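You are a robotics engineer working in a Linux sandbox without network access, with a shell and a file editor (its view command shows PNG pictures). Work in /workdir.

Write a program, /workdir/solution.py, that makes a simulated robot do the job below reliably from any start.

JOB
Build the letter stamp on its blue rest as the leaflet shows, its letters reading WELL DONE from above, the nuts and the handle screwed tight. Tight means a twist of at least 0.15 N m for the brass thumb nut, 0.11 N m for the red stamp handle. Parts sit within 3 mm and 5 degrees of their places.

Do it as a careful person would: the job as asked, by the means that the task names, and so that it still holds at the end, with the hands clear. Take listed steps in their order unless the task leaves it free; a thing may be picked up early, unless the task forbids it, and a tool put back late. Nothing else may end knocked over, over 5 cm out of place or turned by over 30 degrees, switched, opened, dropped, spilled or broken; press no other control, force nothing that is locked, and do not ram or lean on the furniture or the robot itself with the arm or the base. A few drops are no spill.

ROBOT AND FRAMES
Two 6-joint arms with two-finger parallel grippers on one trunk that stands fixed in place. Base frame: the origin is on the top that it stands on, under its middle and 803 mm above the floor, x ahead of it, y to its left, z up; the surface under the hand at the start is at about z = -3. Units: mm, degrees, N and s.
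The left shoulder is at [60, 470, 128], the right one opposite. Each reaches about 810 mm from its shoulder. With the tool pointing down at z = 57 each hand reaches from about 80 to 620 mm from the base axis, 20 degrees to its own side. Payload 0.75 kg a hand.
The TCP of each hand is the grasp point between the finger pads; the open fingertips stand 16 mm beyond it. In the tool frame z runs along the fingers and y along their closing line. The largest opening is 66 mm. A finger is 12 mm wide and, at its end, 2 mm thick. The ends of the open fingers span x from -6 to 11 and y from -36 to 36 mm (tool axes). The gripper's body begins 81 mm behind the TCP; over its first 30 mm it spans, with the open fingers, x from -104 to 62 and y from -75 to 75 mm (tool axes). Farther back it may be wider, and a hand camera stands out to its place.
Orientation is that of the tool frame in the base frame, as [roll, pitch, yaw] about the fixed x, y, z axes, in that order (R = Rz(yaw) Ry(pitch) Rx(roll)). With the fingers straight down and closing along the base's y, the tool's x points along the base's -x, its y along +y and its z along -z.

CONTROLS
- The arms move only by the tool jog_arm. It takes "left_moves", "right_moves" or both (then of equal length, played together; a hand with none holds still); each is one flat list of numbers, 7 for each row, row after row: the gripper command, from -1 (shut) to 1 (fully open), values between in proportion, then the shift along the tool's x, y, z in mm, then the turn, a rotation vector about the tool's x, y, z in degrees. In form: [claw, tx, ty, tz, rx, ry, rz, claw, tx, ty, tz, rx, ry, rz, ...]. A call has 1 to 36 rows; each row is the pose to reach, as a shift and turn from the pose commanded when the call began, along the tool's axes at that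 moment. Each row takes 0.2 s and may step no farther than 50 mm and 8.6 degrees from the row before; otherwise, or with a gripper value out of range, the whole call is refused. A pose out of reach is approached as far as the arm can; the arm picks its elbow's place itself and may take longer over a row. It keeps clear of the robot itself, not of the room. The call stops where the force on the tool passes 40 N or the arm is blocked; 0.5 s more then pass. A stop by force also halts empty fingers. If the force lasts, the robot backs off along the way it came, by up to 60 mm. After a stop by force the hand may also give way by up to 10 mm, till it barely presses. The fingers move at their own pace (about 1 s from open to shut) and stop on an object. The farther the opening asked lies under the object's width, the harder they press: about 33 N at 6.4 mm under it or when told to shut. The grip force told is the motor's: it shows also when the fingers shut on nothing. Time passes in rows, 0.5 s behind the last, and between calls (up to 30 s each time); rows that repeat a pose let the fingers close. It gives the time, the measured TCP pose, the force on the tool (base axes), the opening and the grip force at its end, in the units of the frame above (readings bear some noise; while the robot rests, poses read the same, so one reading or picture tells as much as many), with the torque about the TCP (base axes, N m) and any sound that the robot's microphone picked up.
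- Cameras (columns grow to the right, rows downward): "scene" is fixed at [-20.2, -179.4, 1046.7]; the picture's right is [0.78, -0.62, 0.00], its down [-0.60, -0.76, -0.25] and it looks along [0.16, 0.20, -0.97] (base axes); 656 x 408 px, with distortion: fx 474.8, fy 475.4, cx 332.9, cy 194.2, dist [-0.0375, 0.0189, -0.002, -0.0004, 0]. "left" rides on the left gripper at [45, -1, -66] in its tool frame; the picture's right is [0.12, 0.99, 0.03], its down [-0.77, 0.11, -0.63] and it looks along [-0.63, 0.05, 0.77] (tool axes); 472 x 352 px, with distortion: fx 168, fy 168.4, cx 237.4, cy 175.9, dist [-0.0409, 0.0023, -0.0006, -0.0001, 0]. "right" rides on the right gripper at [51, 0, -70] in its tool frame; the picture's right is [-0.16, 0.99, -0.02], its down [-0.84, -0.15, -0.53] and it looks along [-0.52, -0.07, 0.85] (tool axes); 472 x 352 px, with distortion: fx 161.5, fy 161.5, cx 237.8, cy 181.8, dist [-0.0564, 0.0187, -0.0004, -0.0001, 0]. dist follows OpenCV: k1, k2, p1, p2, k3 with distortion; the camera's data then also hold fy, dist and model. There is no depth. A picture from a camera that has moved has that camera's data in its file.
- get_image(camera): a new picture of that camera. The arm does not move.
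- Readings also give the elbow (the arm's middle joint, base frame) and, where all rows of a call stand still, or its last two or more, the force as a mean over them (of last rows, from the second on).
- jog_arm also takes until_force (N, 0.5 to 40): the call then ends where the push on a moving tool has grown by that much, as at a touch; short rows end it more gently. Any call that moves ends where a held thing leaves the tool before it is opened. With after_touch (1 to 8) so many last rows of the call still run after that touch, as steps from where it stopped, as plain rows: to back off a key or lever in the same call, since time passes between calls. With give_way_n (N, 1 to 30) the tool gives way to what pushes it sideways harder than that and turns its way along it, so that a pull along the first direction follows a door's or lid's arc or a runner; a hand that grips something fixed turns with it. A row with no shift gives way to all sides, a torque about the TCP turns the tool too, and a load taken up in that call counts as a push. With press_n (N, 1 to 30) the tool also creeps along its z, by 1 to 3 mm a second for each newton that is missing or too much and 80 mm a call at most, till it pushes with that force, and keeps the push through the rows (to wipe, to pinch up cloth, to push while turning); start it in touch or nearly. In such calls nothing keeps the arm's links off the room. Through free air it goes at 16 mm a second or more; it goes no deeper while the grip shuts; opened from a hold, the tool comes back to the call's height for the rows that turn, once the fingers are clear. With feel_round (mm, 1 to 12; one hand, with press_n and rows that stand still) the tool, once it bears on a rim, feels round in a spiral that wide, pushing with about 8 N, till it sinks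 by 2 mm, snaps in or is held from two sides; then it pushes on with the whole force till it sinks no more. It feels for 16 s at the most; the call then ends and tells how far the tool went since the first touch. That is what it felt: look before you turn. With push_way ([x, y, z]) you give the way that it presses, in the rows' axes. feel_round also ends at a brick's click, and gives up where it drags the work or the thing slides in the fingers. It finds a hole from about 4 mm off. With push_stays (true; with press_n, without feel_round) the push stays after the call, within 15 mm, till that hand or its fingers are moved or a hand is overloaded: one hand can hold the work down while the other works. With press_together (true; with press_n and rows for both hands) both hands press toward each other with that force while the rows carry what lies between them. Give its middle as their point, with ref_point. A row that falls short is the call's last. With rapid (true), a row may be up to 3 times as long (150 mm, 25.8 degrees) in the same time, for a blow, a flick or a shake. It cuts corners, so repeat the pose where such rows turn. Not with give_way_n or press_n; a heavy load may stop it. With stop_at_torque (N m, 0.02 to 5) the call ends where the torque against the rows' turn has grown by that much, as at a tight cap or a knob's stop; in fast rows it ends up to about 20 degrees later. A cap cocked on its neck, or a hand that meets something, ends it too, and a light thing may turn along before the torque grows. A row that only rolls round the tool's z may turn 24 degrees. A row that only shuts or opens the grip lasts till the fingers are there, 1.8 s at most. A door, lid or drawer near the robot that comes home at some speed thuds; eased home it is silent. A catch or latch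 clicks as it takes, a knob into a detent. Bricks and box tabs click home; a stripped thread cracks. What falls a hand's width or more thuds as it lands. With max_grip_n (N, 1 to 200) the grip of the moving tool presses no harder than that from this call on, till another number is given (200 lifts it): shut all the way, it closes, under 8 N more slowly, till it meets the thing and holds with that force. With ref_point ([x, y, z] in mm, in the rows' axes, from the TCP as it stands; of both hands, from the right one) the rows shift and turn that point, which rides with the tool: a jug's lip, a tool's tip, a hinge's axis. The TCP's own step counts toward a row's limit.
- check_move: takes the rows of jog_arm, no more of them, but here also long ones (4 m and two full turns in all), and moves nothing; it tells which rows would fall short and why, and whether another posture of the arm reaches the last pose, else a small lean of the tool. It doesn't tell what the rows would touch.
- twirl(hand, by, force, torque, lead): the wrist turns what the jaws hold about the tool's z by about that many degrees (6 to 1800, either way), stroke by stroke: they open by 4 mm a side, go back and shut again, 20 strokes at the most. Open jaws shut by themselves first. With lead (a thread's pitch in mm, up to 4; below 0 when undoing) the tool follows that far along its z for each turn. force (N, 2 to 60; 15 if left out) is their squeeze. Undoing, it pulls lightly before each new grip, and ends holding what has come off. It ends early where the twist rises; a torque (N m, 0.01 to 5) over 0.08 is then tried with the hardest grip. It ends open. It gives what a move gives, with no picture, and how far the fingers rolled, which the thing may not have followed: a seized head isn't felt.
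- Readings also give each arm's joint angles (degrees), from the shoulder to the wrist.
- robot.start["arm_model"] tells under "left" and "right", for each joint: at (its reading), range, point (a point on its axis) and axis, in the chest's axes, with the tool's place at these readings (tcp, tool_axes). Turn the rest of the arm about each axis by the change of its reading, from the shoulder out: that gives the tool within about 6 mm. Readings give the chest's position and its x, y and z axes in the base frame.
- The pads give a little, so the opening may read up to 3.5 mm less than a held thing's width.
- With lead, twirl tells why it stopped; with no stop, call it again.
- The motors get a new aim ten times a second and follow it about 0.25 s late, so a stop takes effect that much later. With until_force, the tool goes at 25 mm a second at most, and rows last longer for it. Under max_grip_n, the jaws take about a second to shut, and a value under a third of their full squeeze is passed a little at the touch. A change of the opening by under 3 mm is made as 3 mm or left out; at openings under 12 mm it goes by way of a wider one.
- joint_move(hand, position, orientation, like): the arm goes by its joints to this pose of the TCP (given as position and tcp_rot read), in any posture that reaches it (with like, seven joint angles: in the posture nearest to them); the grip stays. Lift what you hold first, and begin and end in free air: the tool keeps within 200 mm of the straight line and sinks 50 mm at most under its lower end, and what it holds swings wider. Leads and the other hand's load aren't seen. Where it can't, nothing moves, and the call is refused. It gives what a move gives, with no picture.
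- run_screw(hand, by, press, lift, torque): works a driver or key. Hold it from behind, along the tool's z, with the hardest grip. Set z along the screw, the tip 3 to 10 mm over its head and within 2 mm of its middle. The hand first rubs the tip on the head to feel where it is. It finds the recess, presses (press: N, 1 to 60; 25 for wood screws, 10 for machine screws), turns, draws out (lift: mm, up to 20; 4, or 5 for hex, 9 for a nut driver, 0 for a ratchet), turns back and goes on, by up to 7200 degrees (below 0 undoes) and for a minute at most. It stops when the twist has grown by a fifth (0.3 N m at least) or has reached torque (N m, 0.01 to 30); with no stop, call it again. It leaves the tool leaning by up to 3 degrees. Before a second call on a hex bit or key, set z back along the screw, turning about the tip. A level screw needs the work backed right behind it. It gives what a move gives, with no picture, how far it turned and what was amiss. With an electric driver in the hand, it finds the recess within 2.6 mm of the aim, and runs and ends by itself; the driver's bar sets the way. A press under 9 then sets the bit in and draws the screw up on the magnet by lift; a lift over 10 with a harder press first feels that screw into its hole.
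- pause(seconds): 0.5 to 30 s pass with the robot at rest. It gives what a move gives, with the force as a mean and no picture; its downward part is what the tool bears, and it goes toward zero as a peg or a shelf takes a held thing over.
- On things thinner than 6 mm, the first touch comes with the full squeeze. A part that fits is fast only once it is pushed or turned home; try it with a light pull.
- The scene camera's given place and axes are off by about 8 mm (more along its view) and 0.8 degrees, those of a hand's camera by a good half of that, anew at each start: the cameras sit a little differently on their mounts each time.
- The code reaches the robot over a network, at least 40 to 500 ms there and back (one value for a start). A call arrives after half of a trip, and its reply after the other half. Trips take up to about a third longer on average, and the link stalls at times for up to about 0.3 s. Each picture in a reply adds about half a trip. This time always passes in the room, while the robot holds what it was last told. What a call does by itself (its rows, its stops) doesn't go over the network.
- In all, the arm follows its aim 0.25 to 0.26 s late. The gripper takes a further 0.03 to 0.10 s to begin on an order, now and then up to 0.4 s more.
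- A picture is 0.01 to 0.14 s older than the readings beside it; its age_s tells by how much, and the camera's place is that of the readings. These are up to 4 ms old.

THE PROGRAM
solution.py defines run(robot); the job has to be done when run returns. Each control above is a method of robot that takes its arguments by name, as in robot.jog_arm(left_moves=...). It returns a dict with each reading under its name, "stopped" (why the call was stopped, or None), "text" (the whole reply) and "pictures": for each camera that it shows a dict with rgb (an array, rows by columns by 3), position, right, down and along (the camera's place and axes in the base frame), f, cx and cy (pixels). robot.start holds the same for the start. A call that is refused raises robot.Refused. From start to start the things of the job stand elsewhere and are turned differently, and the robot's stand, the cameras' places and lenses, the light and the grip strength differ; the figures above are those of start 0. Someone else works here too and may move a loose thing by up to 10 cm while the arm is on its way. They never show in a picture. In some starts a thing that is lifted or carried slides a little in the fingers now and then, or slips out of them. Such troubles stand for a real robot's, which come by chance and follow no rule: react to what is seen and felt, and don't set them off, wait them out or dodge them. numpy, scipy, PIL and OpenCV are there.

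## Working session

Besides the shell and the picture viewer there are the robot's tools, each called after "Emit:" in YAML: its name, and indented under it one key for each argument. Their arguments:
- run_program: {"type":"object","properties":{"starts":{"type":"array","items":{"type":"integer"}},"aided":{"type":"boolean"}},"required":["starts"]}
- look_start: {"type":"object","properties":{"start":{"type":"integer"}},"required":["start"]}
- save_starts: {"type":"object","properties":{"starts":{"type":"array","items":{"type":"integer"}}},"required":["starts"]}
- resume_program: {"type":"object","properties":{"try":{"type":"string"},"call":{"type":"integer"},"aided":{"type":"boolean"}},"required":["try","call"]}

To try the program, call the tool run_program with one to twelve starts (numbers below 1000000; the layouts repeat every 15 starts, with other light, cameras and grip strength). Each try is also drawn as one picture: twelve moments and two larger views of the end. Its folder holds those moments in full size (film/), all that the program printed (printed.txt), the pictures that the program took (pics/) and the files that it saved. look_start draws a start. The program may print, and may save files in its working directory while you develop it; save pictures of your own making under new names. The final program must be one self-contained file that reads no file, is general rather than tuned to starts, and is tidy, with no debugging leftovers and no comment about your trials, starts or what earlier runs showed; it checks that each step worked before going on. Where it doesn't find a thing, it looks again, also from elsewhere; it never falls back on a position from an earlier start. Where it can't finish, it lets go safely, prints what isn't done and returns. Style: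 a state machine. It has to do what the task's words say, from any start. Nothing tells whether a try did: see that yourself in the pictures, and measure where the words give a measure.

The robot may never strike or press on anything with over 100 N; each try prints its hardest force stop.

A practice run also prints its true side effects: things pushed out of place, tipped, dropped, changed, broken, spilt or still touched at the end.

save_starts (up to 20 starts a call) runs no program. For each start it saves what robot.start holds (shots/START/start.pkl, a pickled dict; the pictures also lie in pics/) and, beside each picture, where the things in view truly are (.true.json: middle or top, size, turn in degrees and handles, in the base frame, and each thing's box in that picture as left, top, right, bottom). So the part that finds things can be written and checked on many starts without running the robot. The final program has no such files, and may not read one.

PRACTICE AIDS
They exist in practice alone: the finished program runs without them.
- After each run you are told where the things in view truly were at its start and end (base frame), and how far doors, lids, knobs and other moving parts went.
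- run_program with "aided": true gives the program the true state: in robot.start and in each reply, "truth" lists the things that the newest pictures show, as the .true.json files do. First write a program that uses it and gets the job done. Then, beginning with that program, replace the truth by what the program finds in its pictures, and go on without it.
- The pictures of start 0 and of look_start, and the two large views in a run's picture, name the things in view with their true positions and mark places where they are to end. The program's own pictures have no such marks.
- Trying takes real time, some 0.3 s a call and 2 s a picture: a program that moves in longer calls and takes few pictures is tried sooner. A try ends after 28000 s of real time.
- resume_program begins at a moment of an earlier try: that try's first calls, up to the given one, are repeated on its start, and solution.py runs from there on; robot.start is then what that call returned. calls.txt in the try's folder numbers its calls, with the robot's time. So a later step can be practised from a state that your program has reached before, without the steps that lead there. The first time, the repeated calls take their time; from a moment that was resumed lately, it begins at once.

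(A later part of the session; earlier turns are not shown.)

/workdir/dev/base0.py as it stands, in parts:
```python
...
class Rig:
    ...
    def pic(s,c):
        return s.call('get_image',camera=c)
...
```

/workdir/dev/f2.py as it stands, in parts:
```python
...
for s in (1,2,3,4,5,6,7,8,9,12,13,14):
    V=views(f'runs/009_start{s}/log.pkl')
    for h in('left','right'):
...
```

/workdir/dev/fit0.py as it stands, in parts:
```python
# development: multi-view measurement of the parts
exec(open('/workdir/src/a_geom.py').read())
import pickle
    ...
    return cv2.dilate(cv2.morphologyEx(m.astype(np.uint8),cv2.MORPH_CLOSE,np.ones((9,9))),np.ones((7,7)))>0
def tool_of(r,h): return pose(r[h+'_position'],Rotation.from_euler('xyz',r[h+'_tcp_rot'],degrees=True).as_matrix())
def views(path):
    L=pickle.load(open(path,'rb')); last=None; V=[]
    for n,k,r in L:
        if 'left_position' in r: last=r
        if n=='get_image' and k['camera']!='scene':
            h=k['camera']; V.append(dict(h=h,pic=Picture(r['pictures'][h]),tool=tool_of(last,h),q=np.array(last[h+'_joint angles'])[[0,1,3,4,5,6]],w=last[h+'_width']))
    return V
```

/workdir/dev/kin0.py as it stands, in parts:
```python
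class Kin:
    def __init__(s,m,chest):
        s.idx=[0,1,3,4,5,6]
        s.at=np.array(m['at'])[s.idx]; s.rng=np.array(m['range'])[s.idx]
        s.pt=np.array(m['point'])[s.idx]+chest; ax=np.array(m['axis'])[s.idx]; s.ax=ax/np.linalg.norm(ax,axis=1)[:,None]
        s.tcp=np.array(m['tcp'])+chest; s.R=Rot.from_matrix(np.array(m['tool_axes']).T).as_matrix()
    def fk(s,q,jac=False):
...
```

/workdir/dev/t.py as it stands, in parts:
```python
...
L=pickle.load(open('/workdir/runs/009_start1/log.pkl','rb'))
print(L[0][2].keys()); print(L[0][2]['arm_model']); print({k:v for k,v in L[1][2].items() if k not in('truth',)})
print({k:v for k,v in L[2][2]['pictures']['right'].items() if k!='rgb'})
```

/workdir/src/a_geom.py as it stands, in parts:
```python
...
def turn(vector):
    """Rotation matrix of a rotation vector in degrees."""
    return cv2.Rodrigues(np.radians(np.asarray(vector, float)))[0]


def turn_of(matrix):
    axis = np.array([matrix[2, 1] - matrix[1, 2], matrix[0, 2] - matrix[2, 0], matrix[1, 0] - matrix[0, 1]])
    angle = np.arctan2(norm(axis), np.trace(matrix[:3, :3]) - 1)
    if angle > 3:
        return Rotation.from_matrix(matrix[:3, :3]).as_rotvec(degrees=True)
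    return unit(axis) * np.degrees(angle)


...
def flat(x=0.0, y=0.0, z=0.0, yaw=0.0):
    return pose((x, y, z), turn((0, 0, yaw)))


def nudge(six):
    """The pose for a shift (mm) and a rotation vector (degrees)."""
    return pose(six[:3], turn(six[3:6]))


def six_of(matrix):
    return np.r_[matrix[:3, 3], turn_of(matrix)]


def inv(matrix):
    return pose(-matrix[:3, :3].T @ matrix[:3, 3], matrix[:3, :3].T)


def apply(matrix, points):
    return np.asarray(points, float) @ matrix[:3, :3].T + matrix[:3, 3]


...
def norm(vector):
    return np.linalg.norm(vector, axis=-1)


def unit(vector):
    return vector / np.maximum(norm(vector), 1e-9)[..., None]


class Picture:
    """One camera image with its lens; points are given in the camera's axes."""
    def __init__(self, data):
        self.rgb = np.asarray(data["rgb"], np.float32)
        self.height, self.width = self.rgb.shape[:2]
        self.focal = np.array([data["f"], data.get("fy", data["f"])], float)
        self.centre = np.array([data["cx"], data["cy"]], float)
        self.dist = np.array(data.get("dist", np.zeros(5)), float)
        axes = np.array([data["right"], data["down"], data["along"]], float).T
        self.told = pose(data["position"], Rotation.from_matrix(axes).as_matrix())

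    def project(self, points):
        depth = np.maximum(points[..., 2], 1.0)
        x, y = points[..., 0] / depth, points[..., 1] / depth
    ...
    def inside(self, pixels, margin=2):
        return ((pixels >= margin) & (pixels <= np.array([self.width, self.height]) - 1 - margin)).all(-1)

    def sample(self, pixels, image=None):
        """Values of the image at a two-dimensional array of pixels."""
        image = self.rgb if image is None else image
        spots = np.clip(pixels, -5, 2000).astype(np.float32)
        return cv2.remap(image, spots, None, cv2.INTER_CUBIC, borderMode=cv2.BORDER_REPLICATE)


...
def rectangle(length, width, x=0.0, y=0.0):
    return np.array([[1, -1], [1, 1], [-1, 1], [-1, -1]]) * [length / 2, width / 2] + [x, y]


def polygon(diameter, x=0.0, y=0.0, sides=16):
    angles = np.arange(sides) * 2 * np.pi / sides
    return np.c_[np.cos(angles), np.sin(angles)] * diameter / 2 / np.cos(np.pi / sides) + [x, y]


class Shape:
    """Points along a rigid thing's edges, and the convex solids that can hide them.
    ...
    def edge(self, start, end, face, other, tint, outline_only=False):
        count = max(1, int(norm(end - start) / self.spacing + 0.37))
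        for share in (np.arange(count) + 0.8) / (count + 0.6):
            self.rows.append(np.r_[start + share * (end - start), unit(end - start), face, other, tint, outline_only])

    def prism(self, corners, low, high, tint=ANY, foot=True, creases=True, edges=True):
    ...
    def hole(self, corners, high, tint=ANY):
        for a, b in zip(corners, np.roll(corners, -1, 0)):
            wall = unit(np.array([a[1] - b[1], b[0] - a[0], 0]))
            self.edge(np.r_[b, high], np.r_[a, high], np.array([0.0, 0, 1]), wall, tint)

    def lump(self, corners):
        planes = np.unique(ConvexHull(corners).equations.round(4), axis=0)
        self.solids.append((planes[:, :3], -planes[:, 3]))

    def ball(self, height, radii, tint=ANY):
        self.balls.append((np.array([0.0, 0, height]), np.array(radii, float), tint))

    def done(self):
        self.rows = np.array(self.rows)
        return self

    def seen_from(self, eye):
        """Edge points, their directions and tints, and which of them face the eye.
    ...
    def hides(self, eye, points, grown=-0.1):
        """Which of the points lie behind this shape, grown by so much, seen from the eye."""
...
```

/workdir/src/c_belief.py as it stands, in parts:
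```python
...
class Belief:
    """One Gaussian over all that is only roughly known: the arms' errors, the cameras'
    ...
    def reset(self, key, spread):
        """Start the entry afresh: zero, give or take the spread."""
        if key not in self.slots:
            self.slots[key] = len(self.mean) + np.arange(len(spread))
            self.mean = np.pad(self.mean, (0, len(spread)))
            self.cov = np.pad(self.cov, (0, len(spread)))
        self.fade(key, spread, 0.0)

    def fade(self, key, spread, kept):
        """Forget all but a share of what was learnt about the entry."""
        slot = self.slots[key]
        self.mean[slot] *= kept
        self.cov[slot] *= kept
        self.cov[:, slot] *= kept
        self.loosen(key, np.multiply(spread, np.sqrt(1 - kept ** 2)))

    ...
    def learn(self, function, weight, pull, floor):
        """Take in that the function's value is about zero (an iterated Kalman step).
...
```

View /workdir/v/a.png

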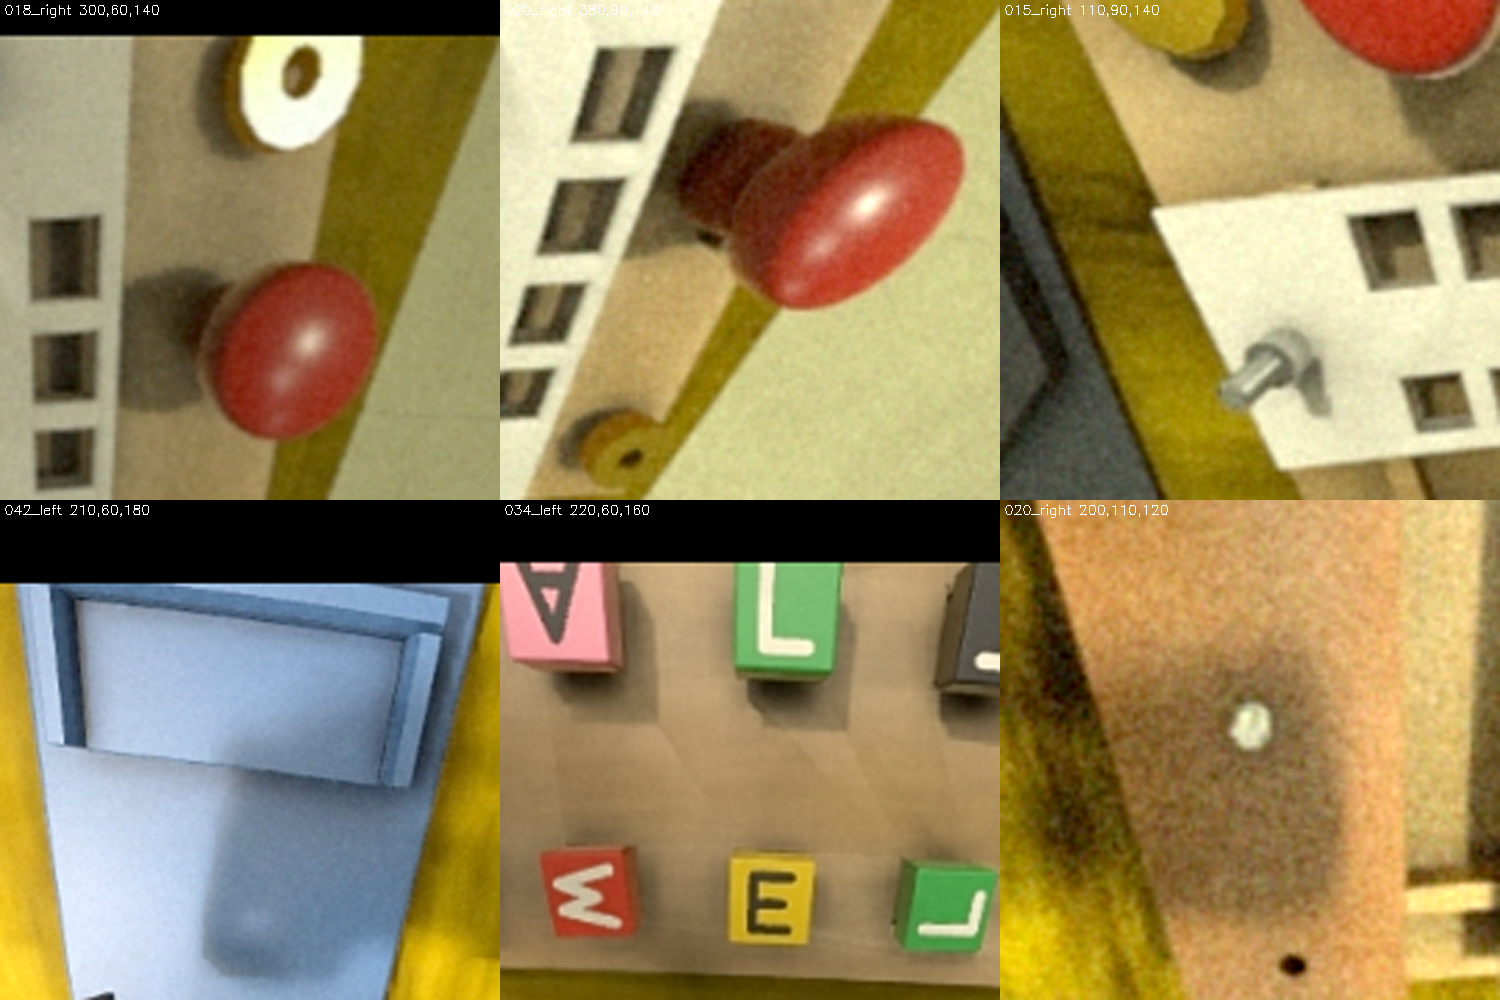

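```bash
cd /workdir && cat > src/b_parts.py <<'E'


# The parts at their nominal size, in mm. Each part's origin is the middle of its underside.
REST_LENGTH, REST_WIDTH, REST_FLOOR = 173.0, 82.5, 5.5
LEDGE_FROM, LEDGE_TO, LEDGE_WIDTH, LEDGE_TOP = 49.0, 72.5, 58.4, 14.5
WALL_THICK, WALL_TOP = 3.2, 20.5
FRAME_LENGTH, FRAME_WIDTH, FRAME_THICK = 141.1, 54.5, 9.1
SLOT_WIDTH, SLOT_PITCH, ROW_PITCH = 13.7, 19.6, 31.85
STUD_AT, STUD_WIDTH, STUD_TOP, COLLAR_WIDTH, COLLAR_TOP = 56.2, 5.5, 36.7, 9.5, 19.8
PLATE_LENGTH, PLATE_WIDTH, PLATE_THICK, PLATE_HOLE, PLATE_STUD_TOP = 140.5, 52.3, 8.0, 6.9, 15.7
HEAD_WIDTH, STEM_WIDTH, STEM_TOP, BLOCK_TOP = 16.6, 12.9, 13.7, 24.2
NUT_WIDTH, NUT_TOP, NUT_HOLE = 21.2, 12.2, 7.0
NECK_WIDTH, KNOB_WIDTH, KNOB_AT, HANDLE_TOP = 19.6, 31.0, 31.0, 41.0

PALE, DARK = (0.1, 0.3, 0.9), (-0.6, -0.6, -0.3)
BLUE, RED, BRIGHT = (-0.8, -0.1, 0.6), (0.45, -0.9, 0.0), (0.6, 0.6, 0.5)


def slot_place(row, column):
    """The middle of a slot in the frame's axes: x runs along the words, y up the letters."""
    return (column - 1.5) * SLOT_PITCH, (0.5 - row) * ROW_PITCH


def rest_shape():
    shape = Shape()
    shape.prism(rectangle(REST_LENGTH, REST_WIDTH), 0, REST_FLOOR, BLUE)
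    length, middle = LEDGE_TO - LEDGE_FROM, (LEDGE_TO + LEDGE_FROM) / 2
    for end in (-1, 1):
        shape.prism(rectangle(length, LEDGE_WIDTH, end * middle), REST_FLOOR, LEDGE_TOP)
        shape.prism(rectangle(WALL_THICK, LEDGE_WIDTH + 2 * WALL_THICK, end * (LEDGE_TO + WALL_THICK / 2)),
                    REST_FLOOR, WALL_TOP)
        for side in (-1, 1):
            shape.prism(rectangle(length, WALL_THICK, end * middle, side * (LEDGE_WIDTH + WALL_THICK) / 2),
                        REST_FLOOR, WALL_TOP)
    return shape.done()


def frame_shape():
    shape = Shape()
    shape.prism(rectangle(FRAME_LENGTH, FRAME_WIDTH), 0, FRAME_THICK, PALE)
    for row, column in itertools.product(range(2), range(4)):
        shape.hole(rectangle(SLOT_WIDTH, SLOT_WIDTH, *slot_place(row, column)), FRAME_THICK, PALE)
    for x in (-STUD_AT, STUD_AT):
        shape.prism(polygon(COLLAR_WIDTH, x, sides=12), FRAME_THICK, COLLAR_TOP, foot=False)
        shape.prism(polygon(STUD_WIDTH, x, sides=12), COLLAR_TOP, STUD_TOP, foot=False)
    return shape.done()


def plate_shape():
    shape = Shape()
    shape.prism(rectangle(PLATE_LENGTH, PLATE_WIDTH), 0, PLATE_THICK)
    for x in (-STUD_AT, STUD_AT):
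        shape.hole(polygon(PLATE_HOLE, x, sides=12), PLATE_THICK)
    shape.prism(polygon(STUD_WIDTH, sides=12), PLATE_THICK, PLATE_STUD_TOP, PALE, creases=False)
    return shape.done()


def block_shape():
    shape = Shape(2.0)
    shape.prism(rectangle(HEAD_WIDTH, HEAD_WIDTH), STEM_TOP, BLOCK_TOP)
    shape.prism(rectangle(STEM_WIDTH, STEM_WIDTH), 0, STEM_TOP)
    return shape.done()


def nut_shape():
    shape = Shape(2.0)
    shape.prism(polygon(NUT_WIDTH, sides=10), 0, NUT_TOP)
    shape.hole(polygon(NUT_HOLE, sides=10), NUT_TOP)
    return shape.done()


def handle_shape():
    shape = Shape(2.0)
    shape.prism(polygon(NECK_WIDTH), 0, KNOB_AT, RED)
    shape.ball(KNOB_AT, (KNOB_WIDTH / 2, KNOB_WIDTH / 2, HANDLE_TOP - KNOB_AT), RED)
    return shape.done()


def finger_shape(opening):
    """Both fingers in the tool's axes: three straight outline edges each, and their bulk."""
    shape = Shape(4.0)
    tip, heel, root = np.array([[8.4, -0.1, 16.0], [-1.5, -0.1, 16.0], [-23.5, 6.0, -44.1]])
    nail, back = np.array([[8.4, 1.5, 16.0], [17.2, 21.7, -29.1]])
    blade = [tip, heel, root, nail, (-1.5, 1.5, 16), (20, 6, -44), (20, 28, -44), (-23.5, 28, -44)]
    knuckle = [(x, y, z) for x, z in ((19, -36), (33, -52), (33, -80), (-30, -80), (-23, -44)) for y in (6, 45)]
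    for side in (-1, 1):
        def placed(points):
            return np.add(points, (0, opening / 2, 0)) * (1, side, 1)
        for start, end in ((root, heel), (heel, tip), (nail, back)):
            shape.edge(*placed([end, start])[::side], (1, 0, 0), (-1, 0, 0), DARK)
        shape.lump(placed(blade))
        shape.lump(placed(knuckle))
    return shape.done()
E
cat > src/d_things.py <<'E'


class Thing:
    """A part whose pose is kept relative to what carries it: the table, a part or a hand."""

    def __init__(self, belief, name, shape):
        self.belief, self.name, self.shape = belief, name, shape
        self.carrier, self.seat, self.offset = None, np.zeros(3), np.eye(4)

    def scale(self):
        return 1.02 + self.belief["scale"][0] / 100

    def pose(self):
        return self.carrier.pose() @ pose(self.seat * self.scale()) @ self.offset @ nudge(self.belief[self])

    def point(self, x=0.0, y=0.0, z=0.0):
        """The pose of a point of the part, given in nominal mm."""
        return self.pose() @ pose(np.multiply((x, y, z), self.scale()))

    def put(self, carrier, seat, offset, spread):
        self.carrier, self.seat, self.offset = carrier, np.array(seat, float), offset
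        self.belief.reset(self, spread)


class Table:
    def __init__(self, belief):
        self.belief = belief
        belief.reset(self, [4.0])

    def pose(self):
        return flat(z=self.belief[self][0] - 4.0)


class Fingers:
    """A hand's fingers as a thing to be seen."""

    name = "fingers"

    def __init__(self, hand):
        self.pose, self.shape = hand.pose, finger_shape(hand.opening)

    @staticmethod
    def scale():
        return 1.0


class Linkage:
    """The kinematics of one arm, from its told model."""

    JOINTS = [0, 1, 3, 4, 5, 6]

    def __init__(self, model, chest):
        self.at, self.range, points, axes = (np.array(model[key], float)[self.JOINTS]
                                             for key in ("at", "range", "point", "axis"))
        self.points, self.axes = points + chest, unit(axes)
        self.tool = pose(np.add(model["tcp"], chest), Rotation.from_matrix(np.transpose(model["tool_axes"])).as_matrix())

    def chain(self, angles):
        """The tool's pose, and each joint's axis and a point on it."""
        rotation, shift, axes, points = np.eye(3), np.zeros(3), [], []
        for axis, point, angle in zip(self.axes, self.points, angles - self.at):
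            axes.append(rotation @ axis)
            points.append(rotation @ point + shift)
            rotation = rotation @ turn(axis * angle)
            shift = points[-1] - rotation @ point
        return pose(shift, rotation) @ self.tool, np.array(axes), np.array(points)

    def slope(self, angles):
        """The tool's pose, and its shift and turn for a degree of each joint."""
        tool, axes, points = self.chain(angles)
        return tool, np.vstack([np.radians(np.cross(axes, tool[:3, 3] - points).T), axes.T])

    def load(self, angles):
        """Roughly the torque of the arm's own weight at each joint, in N m."""
        tool, axes, points = self.chain(angles)
        torques = np.zeros(6)
        for joint, end in ((1, points[2]), (2, points[4]), (4, tool[:3, 3])):
            lever = (points[joint] + end) / 2 - points[:joint + 1]
            torques[:joint + 1] += 0.0075 * (lever[:, 0] * axes[:joint + 1, 1] - lever[:, 1] * axes[:joint + 1, 0])
        return torques

    def solve(self, goal, angles):
        """Joint angles near the given ones that reach the goal, or None."""
        weights = np.array([1, 1, 1, 4, 4, 4.0])
        for _ in range(60):
            tool, slope = self.slope(angles)
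            miss = np.r_[goal[:3, 3] - tool[:3, 3], turn_of(goal @ inv(tool))] * weights
            if norm(miss) < 0.003:
                return angles
            slope = slope * weights[:, None]
            step = np.linalg.solve(slope.T @ slope + 0.01 * np.eye(6), slope.T @ miss)
            angles = np.clip(angles + step * min(1, 20 / abs(step).max()), *self.range.T)
        return None


class Arm:
    """Where a hand and its camera truly are: the readings, corrected by the believed errors."""

    PLAY = (0.25, 0.25, 0.25, 0.1, 0.1, 0.1)

    def __init__(self, belief, side, start):
        self.belief, self.side = belief, side
        self.linkage = Linkage(start["arm_model"][side], np.round(start["chest position"]))
        belief.reset((side, "joints"), (1.2, 1.2, 1.5, 2.5, 2.0, 2.0))
        belief.reset((side, "sag"), (0.001, 0.2, 0.3, 0.5, 0.5, 0.001))
        belief.reset((side, "stand"), (2.0, 2.0, 2.0, 0.5, 0.5, 0.5))
        belief.reset((side, "mount"), (3.0, 3.0, 8.0, 0.4, 0.4, 0.4))
        belief.reset((side, "play"), self.PLAY)
        self.read = None
        self.take(start)
        self.mount = inv(self.read) @ Picture(start["pictures"][side]).told

    def take(self, reply):
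        """Take over the readings of a reply."""
        rotation = Rotation.from_euler("xyz", reply[self.side + "_tcp_rot"], degrees=True).as_matrix()
        before, self.read = self.read, pose(reply[self.side + "_position"], rotation)
        told = np.array(reply[self.side + "_joint angles"], float)[Linkage.JOINTS]
        solved = self.linkage.solve(self.read, told)
        self.angles = told if solved is None or abs(solved - told).max() > 1 else solved
        self.load = self.linkage.load(self.angles)
        self.opening = reply[self.side + "_width"]
        if before is not None:
            travel = norm(six_of(inv(before) @ self.read) * (1, 1, 1, 2, 2, 2))
            self.belief.fade((self.side, "play"), self.PLAY, np.exp(-travel / 60))

    def pose(self, angles=None):
        angles, load = (self.angles, self.load) if angles is None else (angles, self.linkage.load(angles))
        joints, sag, stand, play = (self.belief[self.side, key] for key in ("joints", "sag", "stand", "play"))
        shoulder = pose(self.linkage.points[0])
        return shoulder @ nudge(stand) @ inv(shoulder) @ self.linkage.chain(angles + joints + sag * load)[0] @ nudge(play)

    def camera(self):
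        return self.pose() @ self.mount @ nudge(self.belief[self.side, "mount"])
E
cat > src/e_view.py <<'E'


# ------------------------------------------------------------------ seeing

class Edges:
    """A thing's edge points in a picture, and the picture's contrast across each of them.

    slope tells how far each point moves across its edge, in pixels, when the thing shifts
    (mm) or turns (degrees) in the camera's axes or grows (percent).
    """

    def __init__(self, view, thing, placed, scale):
        picture = self.picture = view.picture
        points, along, tint, seen = thing.shape.seen_from(inv(placed)[:3, 3] / scale)
        arms = points @ placed[:3, :3].T * scale
        spots = arms + placed[:3, 3]
        pixels = picture.project(spots)
        keep = np.flatnonzero(seen & (spots[:, 2] > 20) & picture.inside(pixels, 4))
        if thing is not view.fingers:
            keep = keep[~thing.shape.hides(inv(placed)[:3, 3] / scale, points[keep])]
            keep = keep[~view.hidden(spots[keep], thing)]
        self.keep, self.pixels, self.tint, spots, arms = keep, pixels[keep], tint[keep], spots[keep], arms[keep]
        self.along = unit(picture.project(spots + 0.2 * along[keep] @ placed[:3, :3].T) - self.pixels)
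        self.across = np.c_[-self.along[:, 1], self.along[:, 0]]
        shift = ((picture.project(spots[:, None] + 0.01 * np.eye(3)) - self.pixels[:, None]) * self.across[:, None]).sum(2) * 100
        self.slope = np.c_[shift, np.radians(np.cross(arms, shift)), (shift * arms).sum(1) / 100]
        apart = self.pixels[None] - self.pixels[:, None]
        gap, lengthwise = (abs((apart * way[:, None]).sum(2)) for way in (self.across, self.along))
        crowded = (gap > 0.5) & (gap < 2.2) & (lengthwise < 4) & (abs(self.along @ self.along.T) > 0.95)
        self.trust = np.where(crowded.any(1), 0.2, 1.0)

    def scan(self, reach):
        steps = np.arange(-reach - 0.5, reach + 0.6, 0.5)
        line = self.pixels[:, None] + steps[:, None] * self.across[:, None]
        values = sum(self.picture.sample(line + aside * self.along[:, None]) for aside in (-1.3, 0, 1.3)) / 3
        fall = values[:, :-2] - values[:, 2:]
        self.contrast = np.where(self.tint.any(1)[:, None], np.maximum((fall * self.tint[:, None]).sum(2), 0), 0.7 * norm(fall))
        self.steps, self.reach = steps[1:-1], reach
        self.strength = self.contrast ** 2 / (self.contrast ** 2 + self.picture.faint ** 2)

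    def search(self, mean, cov, prior_mean, prior_weight, chance):
        """The change of pose that puts most points on contrast, by narrowing random draws."""
        strength = (self.strength + 0.5 * self.contrast / (self.contrast + 25)) * np.sqrt(self.trust)[:, None]
        best = mean
        for _ in range(7):
            blur = np.sqrt(np.median(((self.slope @ cov) * self.slope).sum(1))) / 2
            wide = ndimage.maximum_filter1d(strength, 1 + 2 * int(blur), axis=1)
            wide = ndimage.gaussian_filter1d(wide, blur + 0.5, axis=1)
            draws = mean + chance.standard_normal((1500, 7)) @ np.linalg.cholesky(cov + 1e-6 * np.eye(7)).T
            places = np.clip(np.rint((draws @ self.slope.T + self.reach) * 2).astype(int), 0, len(self.steps) - 1)
            off = draws - prior_mean
            score = wide[np.arange(len(wide)), places].sum(1) - 0.3 * ((off @ prior_weight) * off).sum(1)
            order = np.argsort(-score)[:30]
            best, mean, cov = draws[order[:5]].mean(0), draws[order].mean(0), np.cov(draws[order].T) * 1.3
            if blur < 0.3:
                break
        return best

    def match(self, expected, tolerance):
        """For each point the offset of the clearest edge near the expected one, and its weight."""
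        before, here, after = self.contrast[:, :-2], self.contrast[:, 1:-1], self.contrast[:, 2:]
        places = self.steps[1:-1] + np.clip(0.25 * (before - after) / np.minimum(before - 2 * here + after, -1e-6), -1, 1)
        score = (here >= before) * (here > after) * np.sqrt(here) * np.exp(-0.5 * ((places - expected[:, None]) / tolerance) ** 2)
        pick = np.arange(len(score)), score.argmax(1)
        near = np.maximum(0, 1 - ((places[pick] - expected) / (2 * tolerance)) ** 2) ** 2
        return places[pick], self.strength[:, 1:-1][pick] * near * (score[pick] > 0) * self.trust


class Fit:
    """A thing's pose in a camera's axes that best explains the picture, given the belief."""

    FLOOR = np.array([0.06, 0.06, 0.15, 0.15, 0.15, 0.1, 0.15])
    PIXEL_ERROR = 0.4

    def __init__(self, view, thing):
        self.view, self.thing = view, thing
        self.placed, self.scale = inv(view.camera()) @ thing.pose(), thing.scale()
        self.count, self.support, self.surprise = 0, 0.0, 0.0
        slope = view.belief.slope(self.miss)[1]
        cov = slope @ view.belief.cov @ slope.T + np.diag(self.FLOOR ** 2)
        prior_weight, moved = np.linalg.inv(cov), np.zeros(7)
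        for share in (1.0, 0.2, 0.0):
            edges = self.edges = Edges(view, thing, self.placed, self.scale)
            if len(edges.pixels) < 10:
                return
            doubt = share * np.sqrt(np.percentile(((edges.slope @ cov) * edges.slope).sum(1), 90))
            edges.scan(int(min(3.5 * doubt + 4, 50)))
            step = np.zeros(7)
            if doubt > 0.9:
                step = edges.search(step, cov * (1.3 * share) ** 2, -moved, prior_weight, view.chance)
            for tolerance in (1.5, 1.0, 0.7, 0.6) if share else (0.7, 0.6):
                offsets, weights = edges.match(edges.slope @ step, tolerance)
                weighted = edges.slope.T * weights / self.PIXEL_ERROR ** 2
                self.weight = weighted @ edges.slope
                step = np.linalg.solve(self.weight + prior_weight, weighted @ offsets - prior_weight @ moved)
            self.pull = weighted @ offsets - self.weight @ step
            self.placed = pose(self.placed[:3, 3] + step[:3], turn(step[3:6]) @ self.placed[:3, :3])
            self.scale *= 1 + step[6] / 100
            moved += step
        self.offsets, self.weights = offsets, weights
        self.count, self.support = edges.trust.sum(), weights.sum() / edges.trust.sum()
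        self.surprise = np.sqrt(moved @ prior_weight @ moved)

    def miss(self):
        """How the believed pose and scale differ from the fitted ones."""
        believed = inv(self.view.camera()) @ self.thing.pose()
        return np.r_[believed[:3, 3] - self.placed[:3, 3], turn_of(believed[:3, :3] @ self.placed[:3, :3].T),
                     100 * (self.thing.scale() / self.scale - 1)]

    def accept(self):
        self.view.belief.learn(self.miss, self.weight, self.pull, self.FLOOR)


class View:
    """A picture from a hand's camera; it holds until that hand moves."""

    def __init__(self, arm, data, things):
        self.belief, self.camera, self.things = arm.belief, arm.camera, things
        self.picture, self.fingers = Picture(data), Fingers(arm)
        self.chance = np.random.default_rng(0)

    def hidden(self, spots, looked_for):
        """Which points, in the camera's axes, lie behind the fingers or another thing."""
        hidden, camera = np.zeros(len(spots), bool), self.camera()
        for thing in [self.fingers] + [thing for thing in self.things if thing.carrier and thing is not looked_for]:
            back = inv(thing.pose()) @ camera
            hidden |= thing.shape.hides(back[:3, 3] / thing.scale(), apply(back, spots) / thing.scale(),
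                                        1.0 if thing is self.fingers else -0.3)
        return hidden
E
python - <<'E'
s=open('/workdir/src/a_geom.py').read()
s=s.replace('''        self.told = pose(data["position"], Rotation.from_matrix(axes).as_matrix())
''','''        self.told = pose(data["position"], Rotation.from_matrix(axes).as_matrix())
        smooth = cv2.blur(self.rgb, (3, 1))
        self.faint = 1.0 + 1.5 * np.median(norm(smooth[1:] - smooth[:-1]))
''')
open('/workdir/src/a_geom.py','w').write(s)
E
cat > dev/lib.py <<'E'
import glob,pickle,sys,time
for _f in sorted(glob.glob('/workdir/src/[a-y]_*.py')): exec(compile(open(_f).read(),_f,'exec'))
np.set_printoptions(suppress=True,precision=2,linewidth=200)
def canvas(pic,z=2): return cv2.resize((255*np.clip(pic.rgb[...,::-1]/np.percentile(pic.rgb,99.5),0,1)**.8).astype(np.uint8),None,fx=z,fy=z,interpolation=cv2.INTER_CUBIC)
def draw(im,fit,z=2):
    if not fit.count: return
    for u,w in zip(fit.edges.pixels,fit.weights/fit.edges.trust): cv2.circle(im,tuple(int(x) for x in np.rint((u+.5)*z-.5)),1,(0,255,0) if w>.3 else (255,0,255),-1)
def grid(ims,cols,out='/workdir/v/a.png'):
    ims=list(ims)
    while len(ims)%cols: ims.append(np.zeros_like(ims[0]))
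    cv2.imwrite(out,np.vstack([np.hstack(ims[i:i+cols]) for i in range(0,len(ims),cols)]))
E
cat > dev/k1.py <<'E'
exec(open('/workdir/dev/lib.py').read())
def track(path,show=False):
    L=pickle.load(open(path,'rb')); st=L[0][2]
    B=Belief(); B.reset('scale',[3.]); table=Table(B); arms={h:Arm(B,h,st) for h in('left','right')}
    TT={}
    for n,k,r in L:
        for t in r.get('truth',[]): TT.setdefault((t['name'],round(t['centre'][0]/1),round(t['centre'][1]/1)),t)
    things=[]
    for t in TT.values():
        for key,f,foot in(('rest',rest_shape,0),('frame',frame_shape,17),('plate',plate_shape,17),('letter block',block_shape,8.5),('nut',nut_shape,7.8),('handle',handle_shape,7.8)):
            if t['name'].endswith(key) and not any(norm(np.subtract(o.truth['centre'],t['centre']))<5 for o in things):
                o=Thing(B,key,f()); o.truth=t; o.f=f
                o.put(table,(0,0,foot),flat(*t['centre'][:2],0,t['yaw']),(.5,.5,.5 if foot else .02,.1,.1,10 if key=='nut' else .5)); things.append(o)
    order=['frame','rest','plate','letter block','handle','nut']; things.sort(key=lambda o:order.index(o.name))
    ims=[];obs=[]
    for n,k,r in L:
        if 'left_position' in r:
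            last=r
            for a in arms.values(): a.take(r)
        if n=='get_image' and k['camera']!='scene':
            a=arms[k['camera']]; v=View(a,r['pictures'][a.side],things); im=canvas(v.picture); s=''
            for o in [v.fingers]+things:
                if norm(o.pose()[:3,3]-a.camera()[:3,3])>240: continue
                f=Fit(v,o)
                if f.count: s+=' %s:%d/%.2f/%.1f'%(o.name[:2],f.count,f.support,f.surprise)
                if f.count>15 and f.support>.35 and f.surprise<6: f.accept(); obs.append((len(ims),a,last,o,f))
                draw(im,f)
            if show: print(a.side[0],'%.1f'%v.picture.faint,s)
            ims.append(im)
    return B,arms,table,things,ims,obs
if __name__=='__main__':
  for s in sys.argv[1:]:
    t0=time.time();B,arms,table,things,ims,obs=track(f'runs/009_start{s}/log.pkl',True)
    print('scale',B['scale'],'table',table.pose()[2,3],things[1].truth['foot_top_z'],things[1].truth['size'],time.time()-t0)
    for h in arms: print(h,*[B[h,k] for k in('joints','sag','stand','mount')])
    grid([ims[i] for i in(5,6,9,10,12,15)],2)
E
python dev/k1.py 1
```

```text
r 5.9  fi:60/0.84/1.8
r 5.7  fi:60/0.85/0.6
l 3.7  fi:60/0.96/2.1
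l 3.2  fi:60/0.91/0.7
r 6.0  fi:60/0.89/0.8 fr:170/0.84/1.6 pl:145/0.75/1.4
r 6.1  fi:60/0.81/0.6 fr:302/0.80/2.6 pl:166/0.57/1.9 ha:24/0.83/2.0 nu:31/0.79/1.1 nu:34/0.57/1.1
r 5.7  fi:60/0.87/0.5 fr:289/0.83/1.6 pl:172/0.66/1.7 ha:64/0.53/3.1 nu:24/0.68/1.1 nu:41/0.70/0.9
r 5.6  fi:60/0.87/0.5 fr:255/0.81/2.1 pl:127/0.57/1.9 ha:76/0.41/1.8 nu:64/0.47/0.6 nu:15/0.71/0.5
r 5.8  fi:60/0.83/0.6 re:386/0.57/3.0
r 5.7  fi:60/0.88/0.6 re:418/0.53/2.2
r 5.4  fi:60/0.91/0.7 re:328/0.48/4.5
l 3.9  fi:60/0.96/0.6 le:55/0.45/3.6 le:50/0.44/2.6 le:37/0.48/2.1 le:37/0.51/2.7 le:66/0.41/2.7 le:66/0.35/3.0 le:71/0.13/0.3 le:32/0.08/0.4 le:50/0.35/1.8
l 3.9  fi:60/0.96/0.5 le:55/0.26/2.0 le:46/0.36/1.7 le:28/0.40/0.9 le:69/0.22/3.1 le:61/0.28/2.1 le:70/0.28/2.4 le:70/0.10/1.5 le:14/0.07/0.5 le:42/0.47/1.8
l 3.3  fi:60/0.96/0.4 le:68/0.37/3.7 le:66/0.35/2.1 le:77/0.30/0.9 le:32/0.45/2.5 le:45/0.32/3.1 le:52/0.47/3.2 le:51/0.20/1.7 le:56/0.14/0.5 le:87/0.46/4.0
l 3.7  fi:60/0.96/0.5 re:364/0.23/7.3
l 3.3  fi:60/0.97/0.3 re:394/0.31/7.6
scale [1.22] table 0.3642729977660153 [-4.0, 18.0] [178.0, 85.0, 21.0] 2.381777286529541
left [-1.42  0.16  1.5   4.8   0.68  0.58] [ 0.    0.09  0.71 -0.01 -0.05  0.  ] [ 4.    4.07 -1.53 -0.04  0.41  0.25] [-0.65  3.09  4.6   0.15  0.19  0.67]
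right [ 0.77 -0.32 -0.02 -2.4  -0.83 -0.67] [ 0.    0.06 -0.26 -0.12  0.29  0.  ] [-6.08  1.37  0.44  0.1   0.27  0.13] [-1.34 -4.34 -6.81 -0.12 -0.17 -0.19]
```

View /workdir/v/a.png

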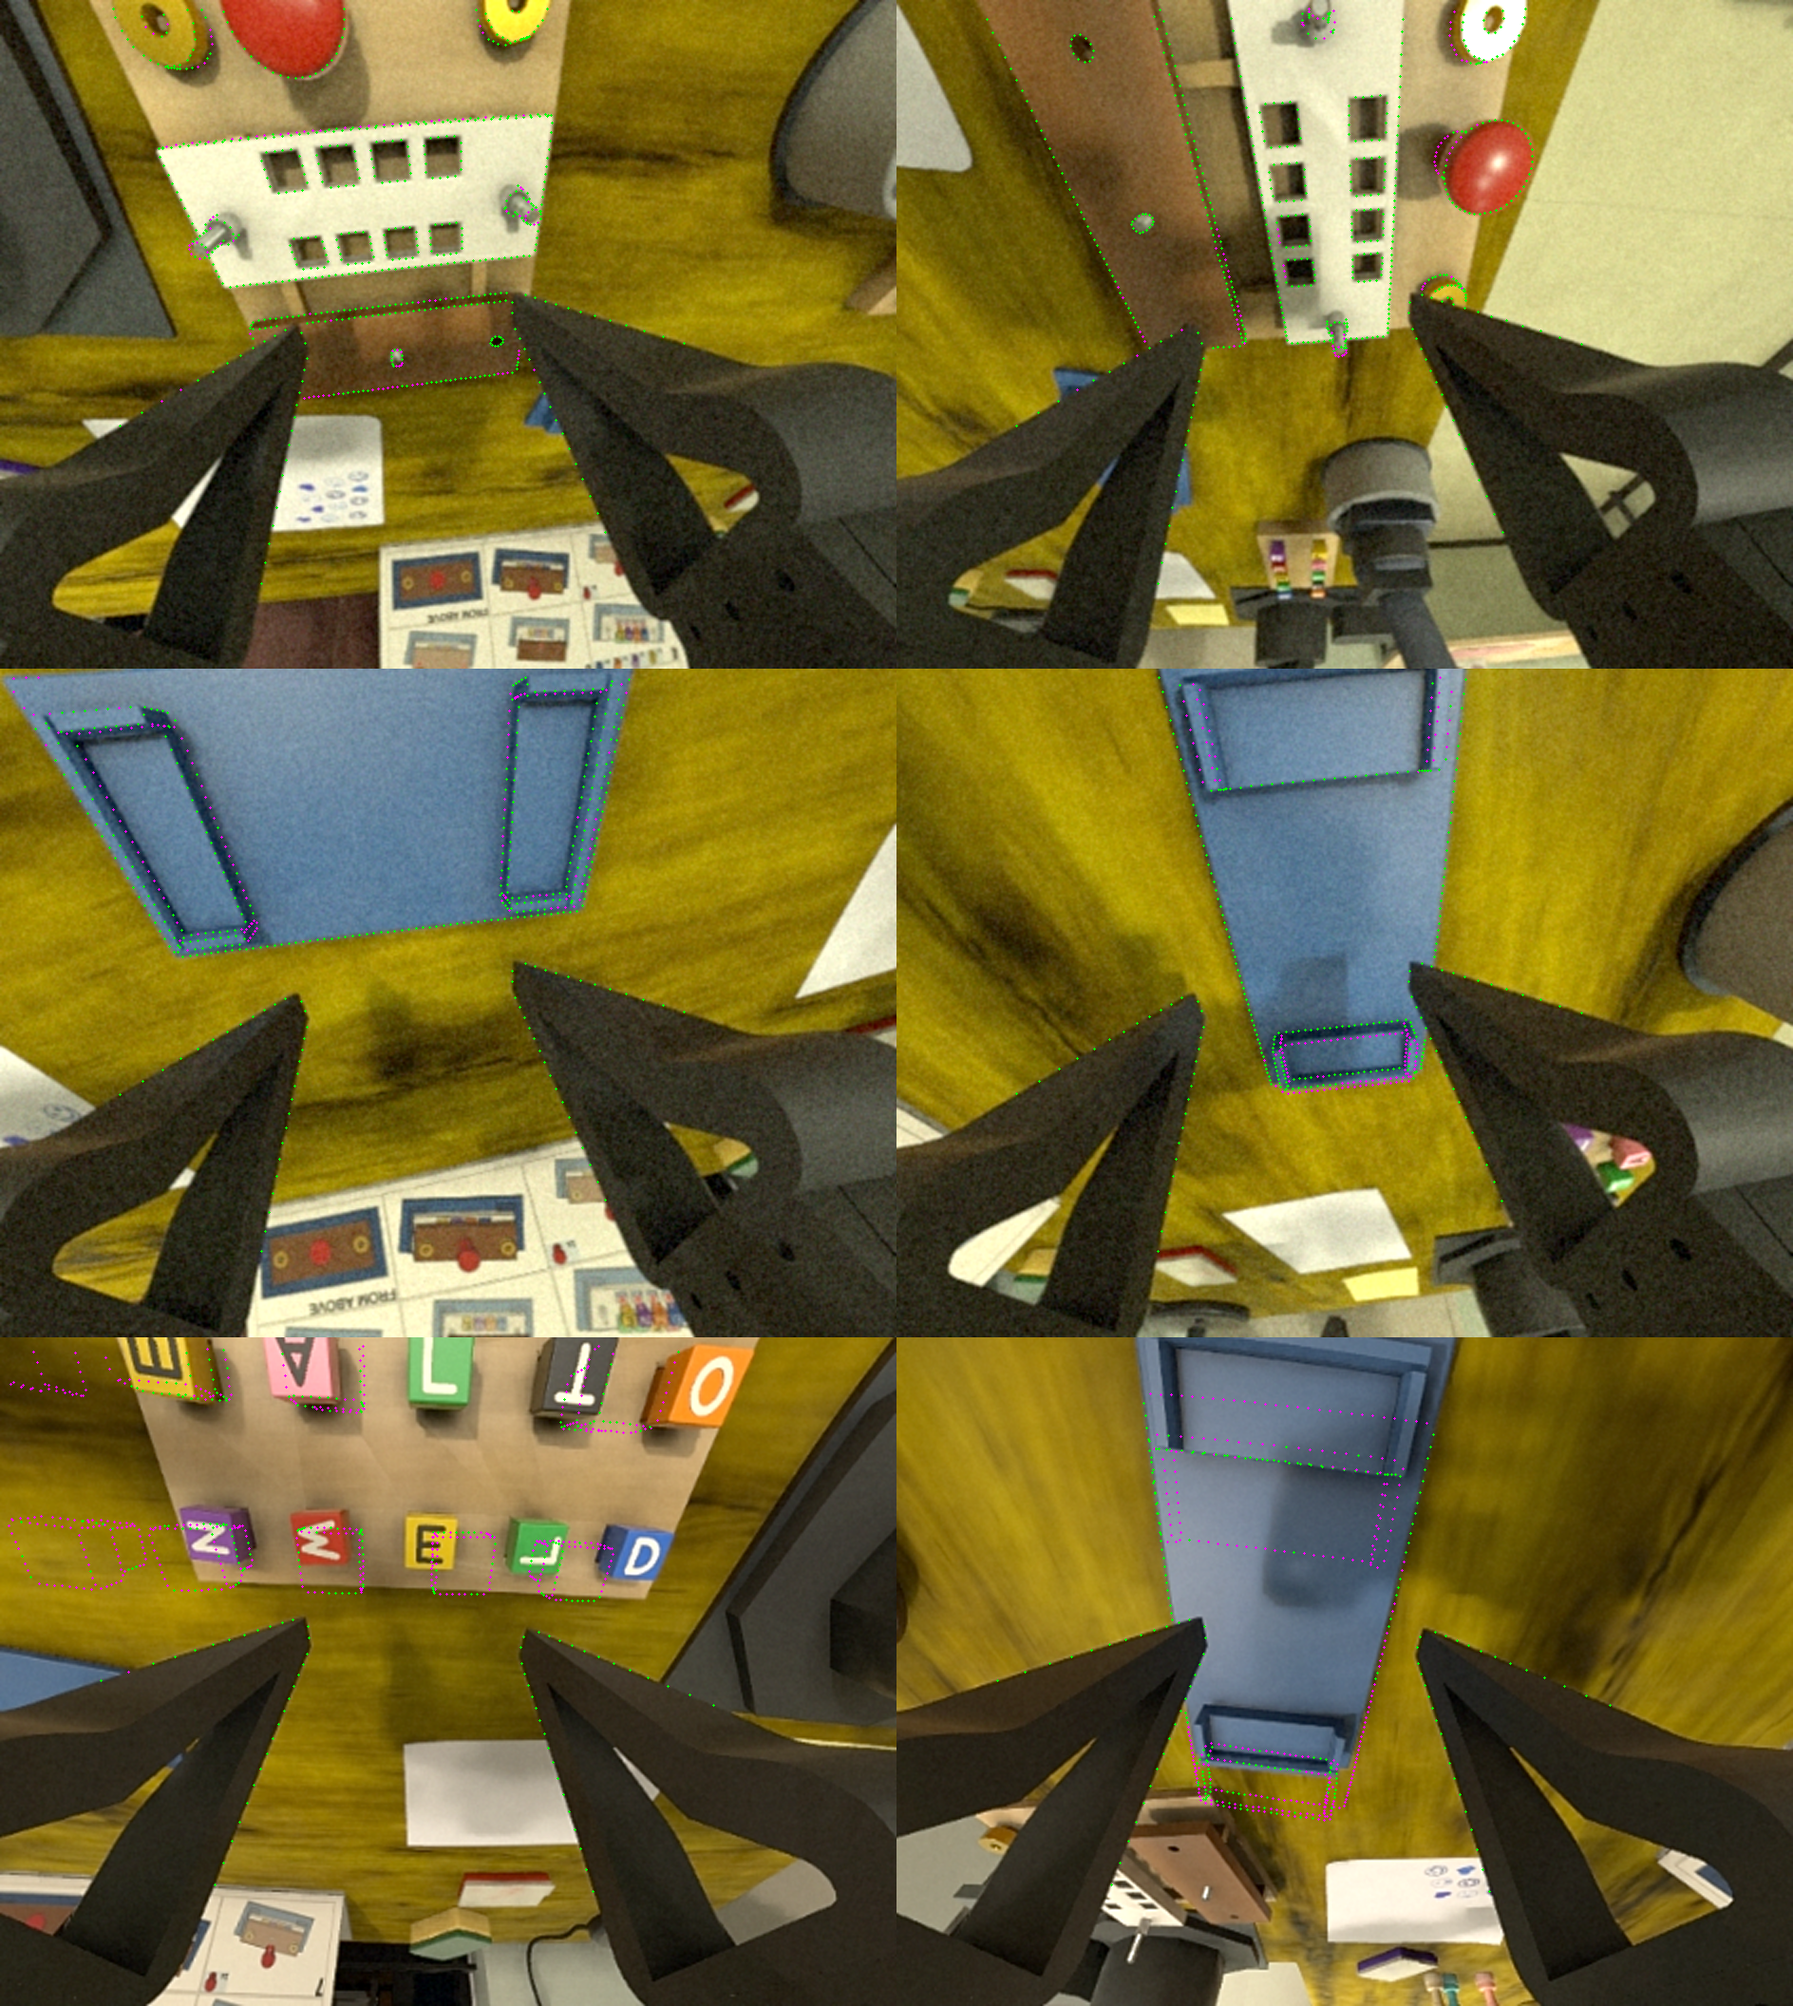

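```bash
cd /workdir && cat > dev/t.py <<'E'
import json,glob,numpy as np
np.set_printoptions(suppress=True,precision=2,linewidth=200)
S={};F={};sc=[]
for s in range(20):
    T={}
    for f in glob.glob(f'shots/{s}/pics/*.true.json'):
        for t in json.load(open(f))['things']:
            if 'size' in t: T[t['name'].split()[-1]]=t
    k=np.mean([T[n]['size'][0]/v for n,v in(('rest',176.6),('frame',144),('plate',144)) if n in T]); sc.append(k)
    for n in('rest','frame','plate','block','nut','handle'):
        if n in T:
            S.setdefault(n,[]).append(np.array(T[n]['size'])/k); F.setdefault(n,[]).append((np.array(T[n]['foot_top_z'])-T['rest']['foot_top_z'][0])/k)
print(np.array(sc)*100)
for n in S: print(n,np.mean(S[n],0),np.std(S[n],0),np.mean(F[n],0),np.std(F[n],0))
E
python dev/t.py
```

```text
[ 97.93 100.73  97.93 102.68  99.24 104.17  97.93  97.09  96.44 100.08  99.42  97.93  99.42 102.87  98.58  97.93 100.73  97.93 102.68  99.24]
rest [176.6   84.63  21.2 ] [0.25 0.2  0.26] [ 0.  21.2] [0.   0.48]
frame [144.    55.5   37.52] [0.1  0.3  0.31] [17.28 54.85] [0.33 0.44]
plate [144.    53.8   16.27] [0.1  0.3  0.21] [17.28 33.55] [0.33 0.32]
block [17.28 17.28 24.91] [0.21 0.21 0.31] [ 8.84 33.55] [0.41 0.32]
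nut [23.21 21.8  12.4 ] [0.26 0.34 0.29] [ 7.84 20.29] [0.4  0.33]
handle [31.69 31.69 42.19] [0.32 0.32 0.32] [ 7.84 49.93] [0.4  0.38]
```

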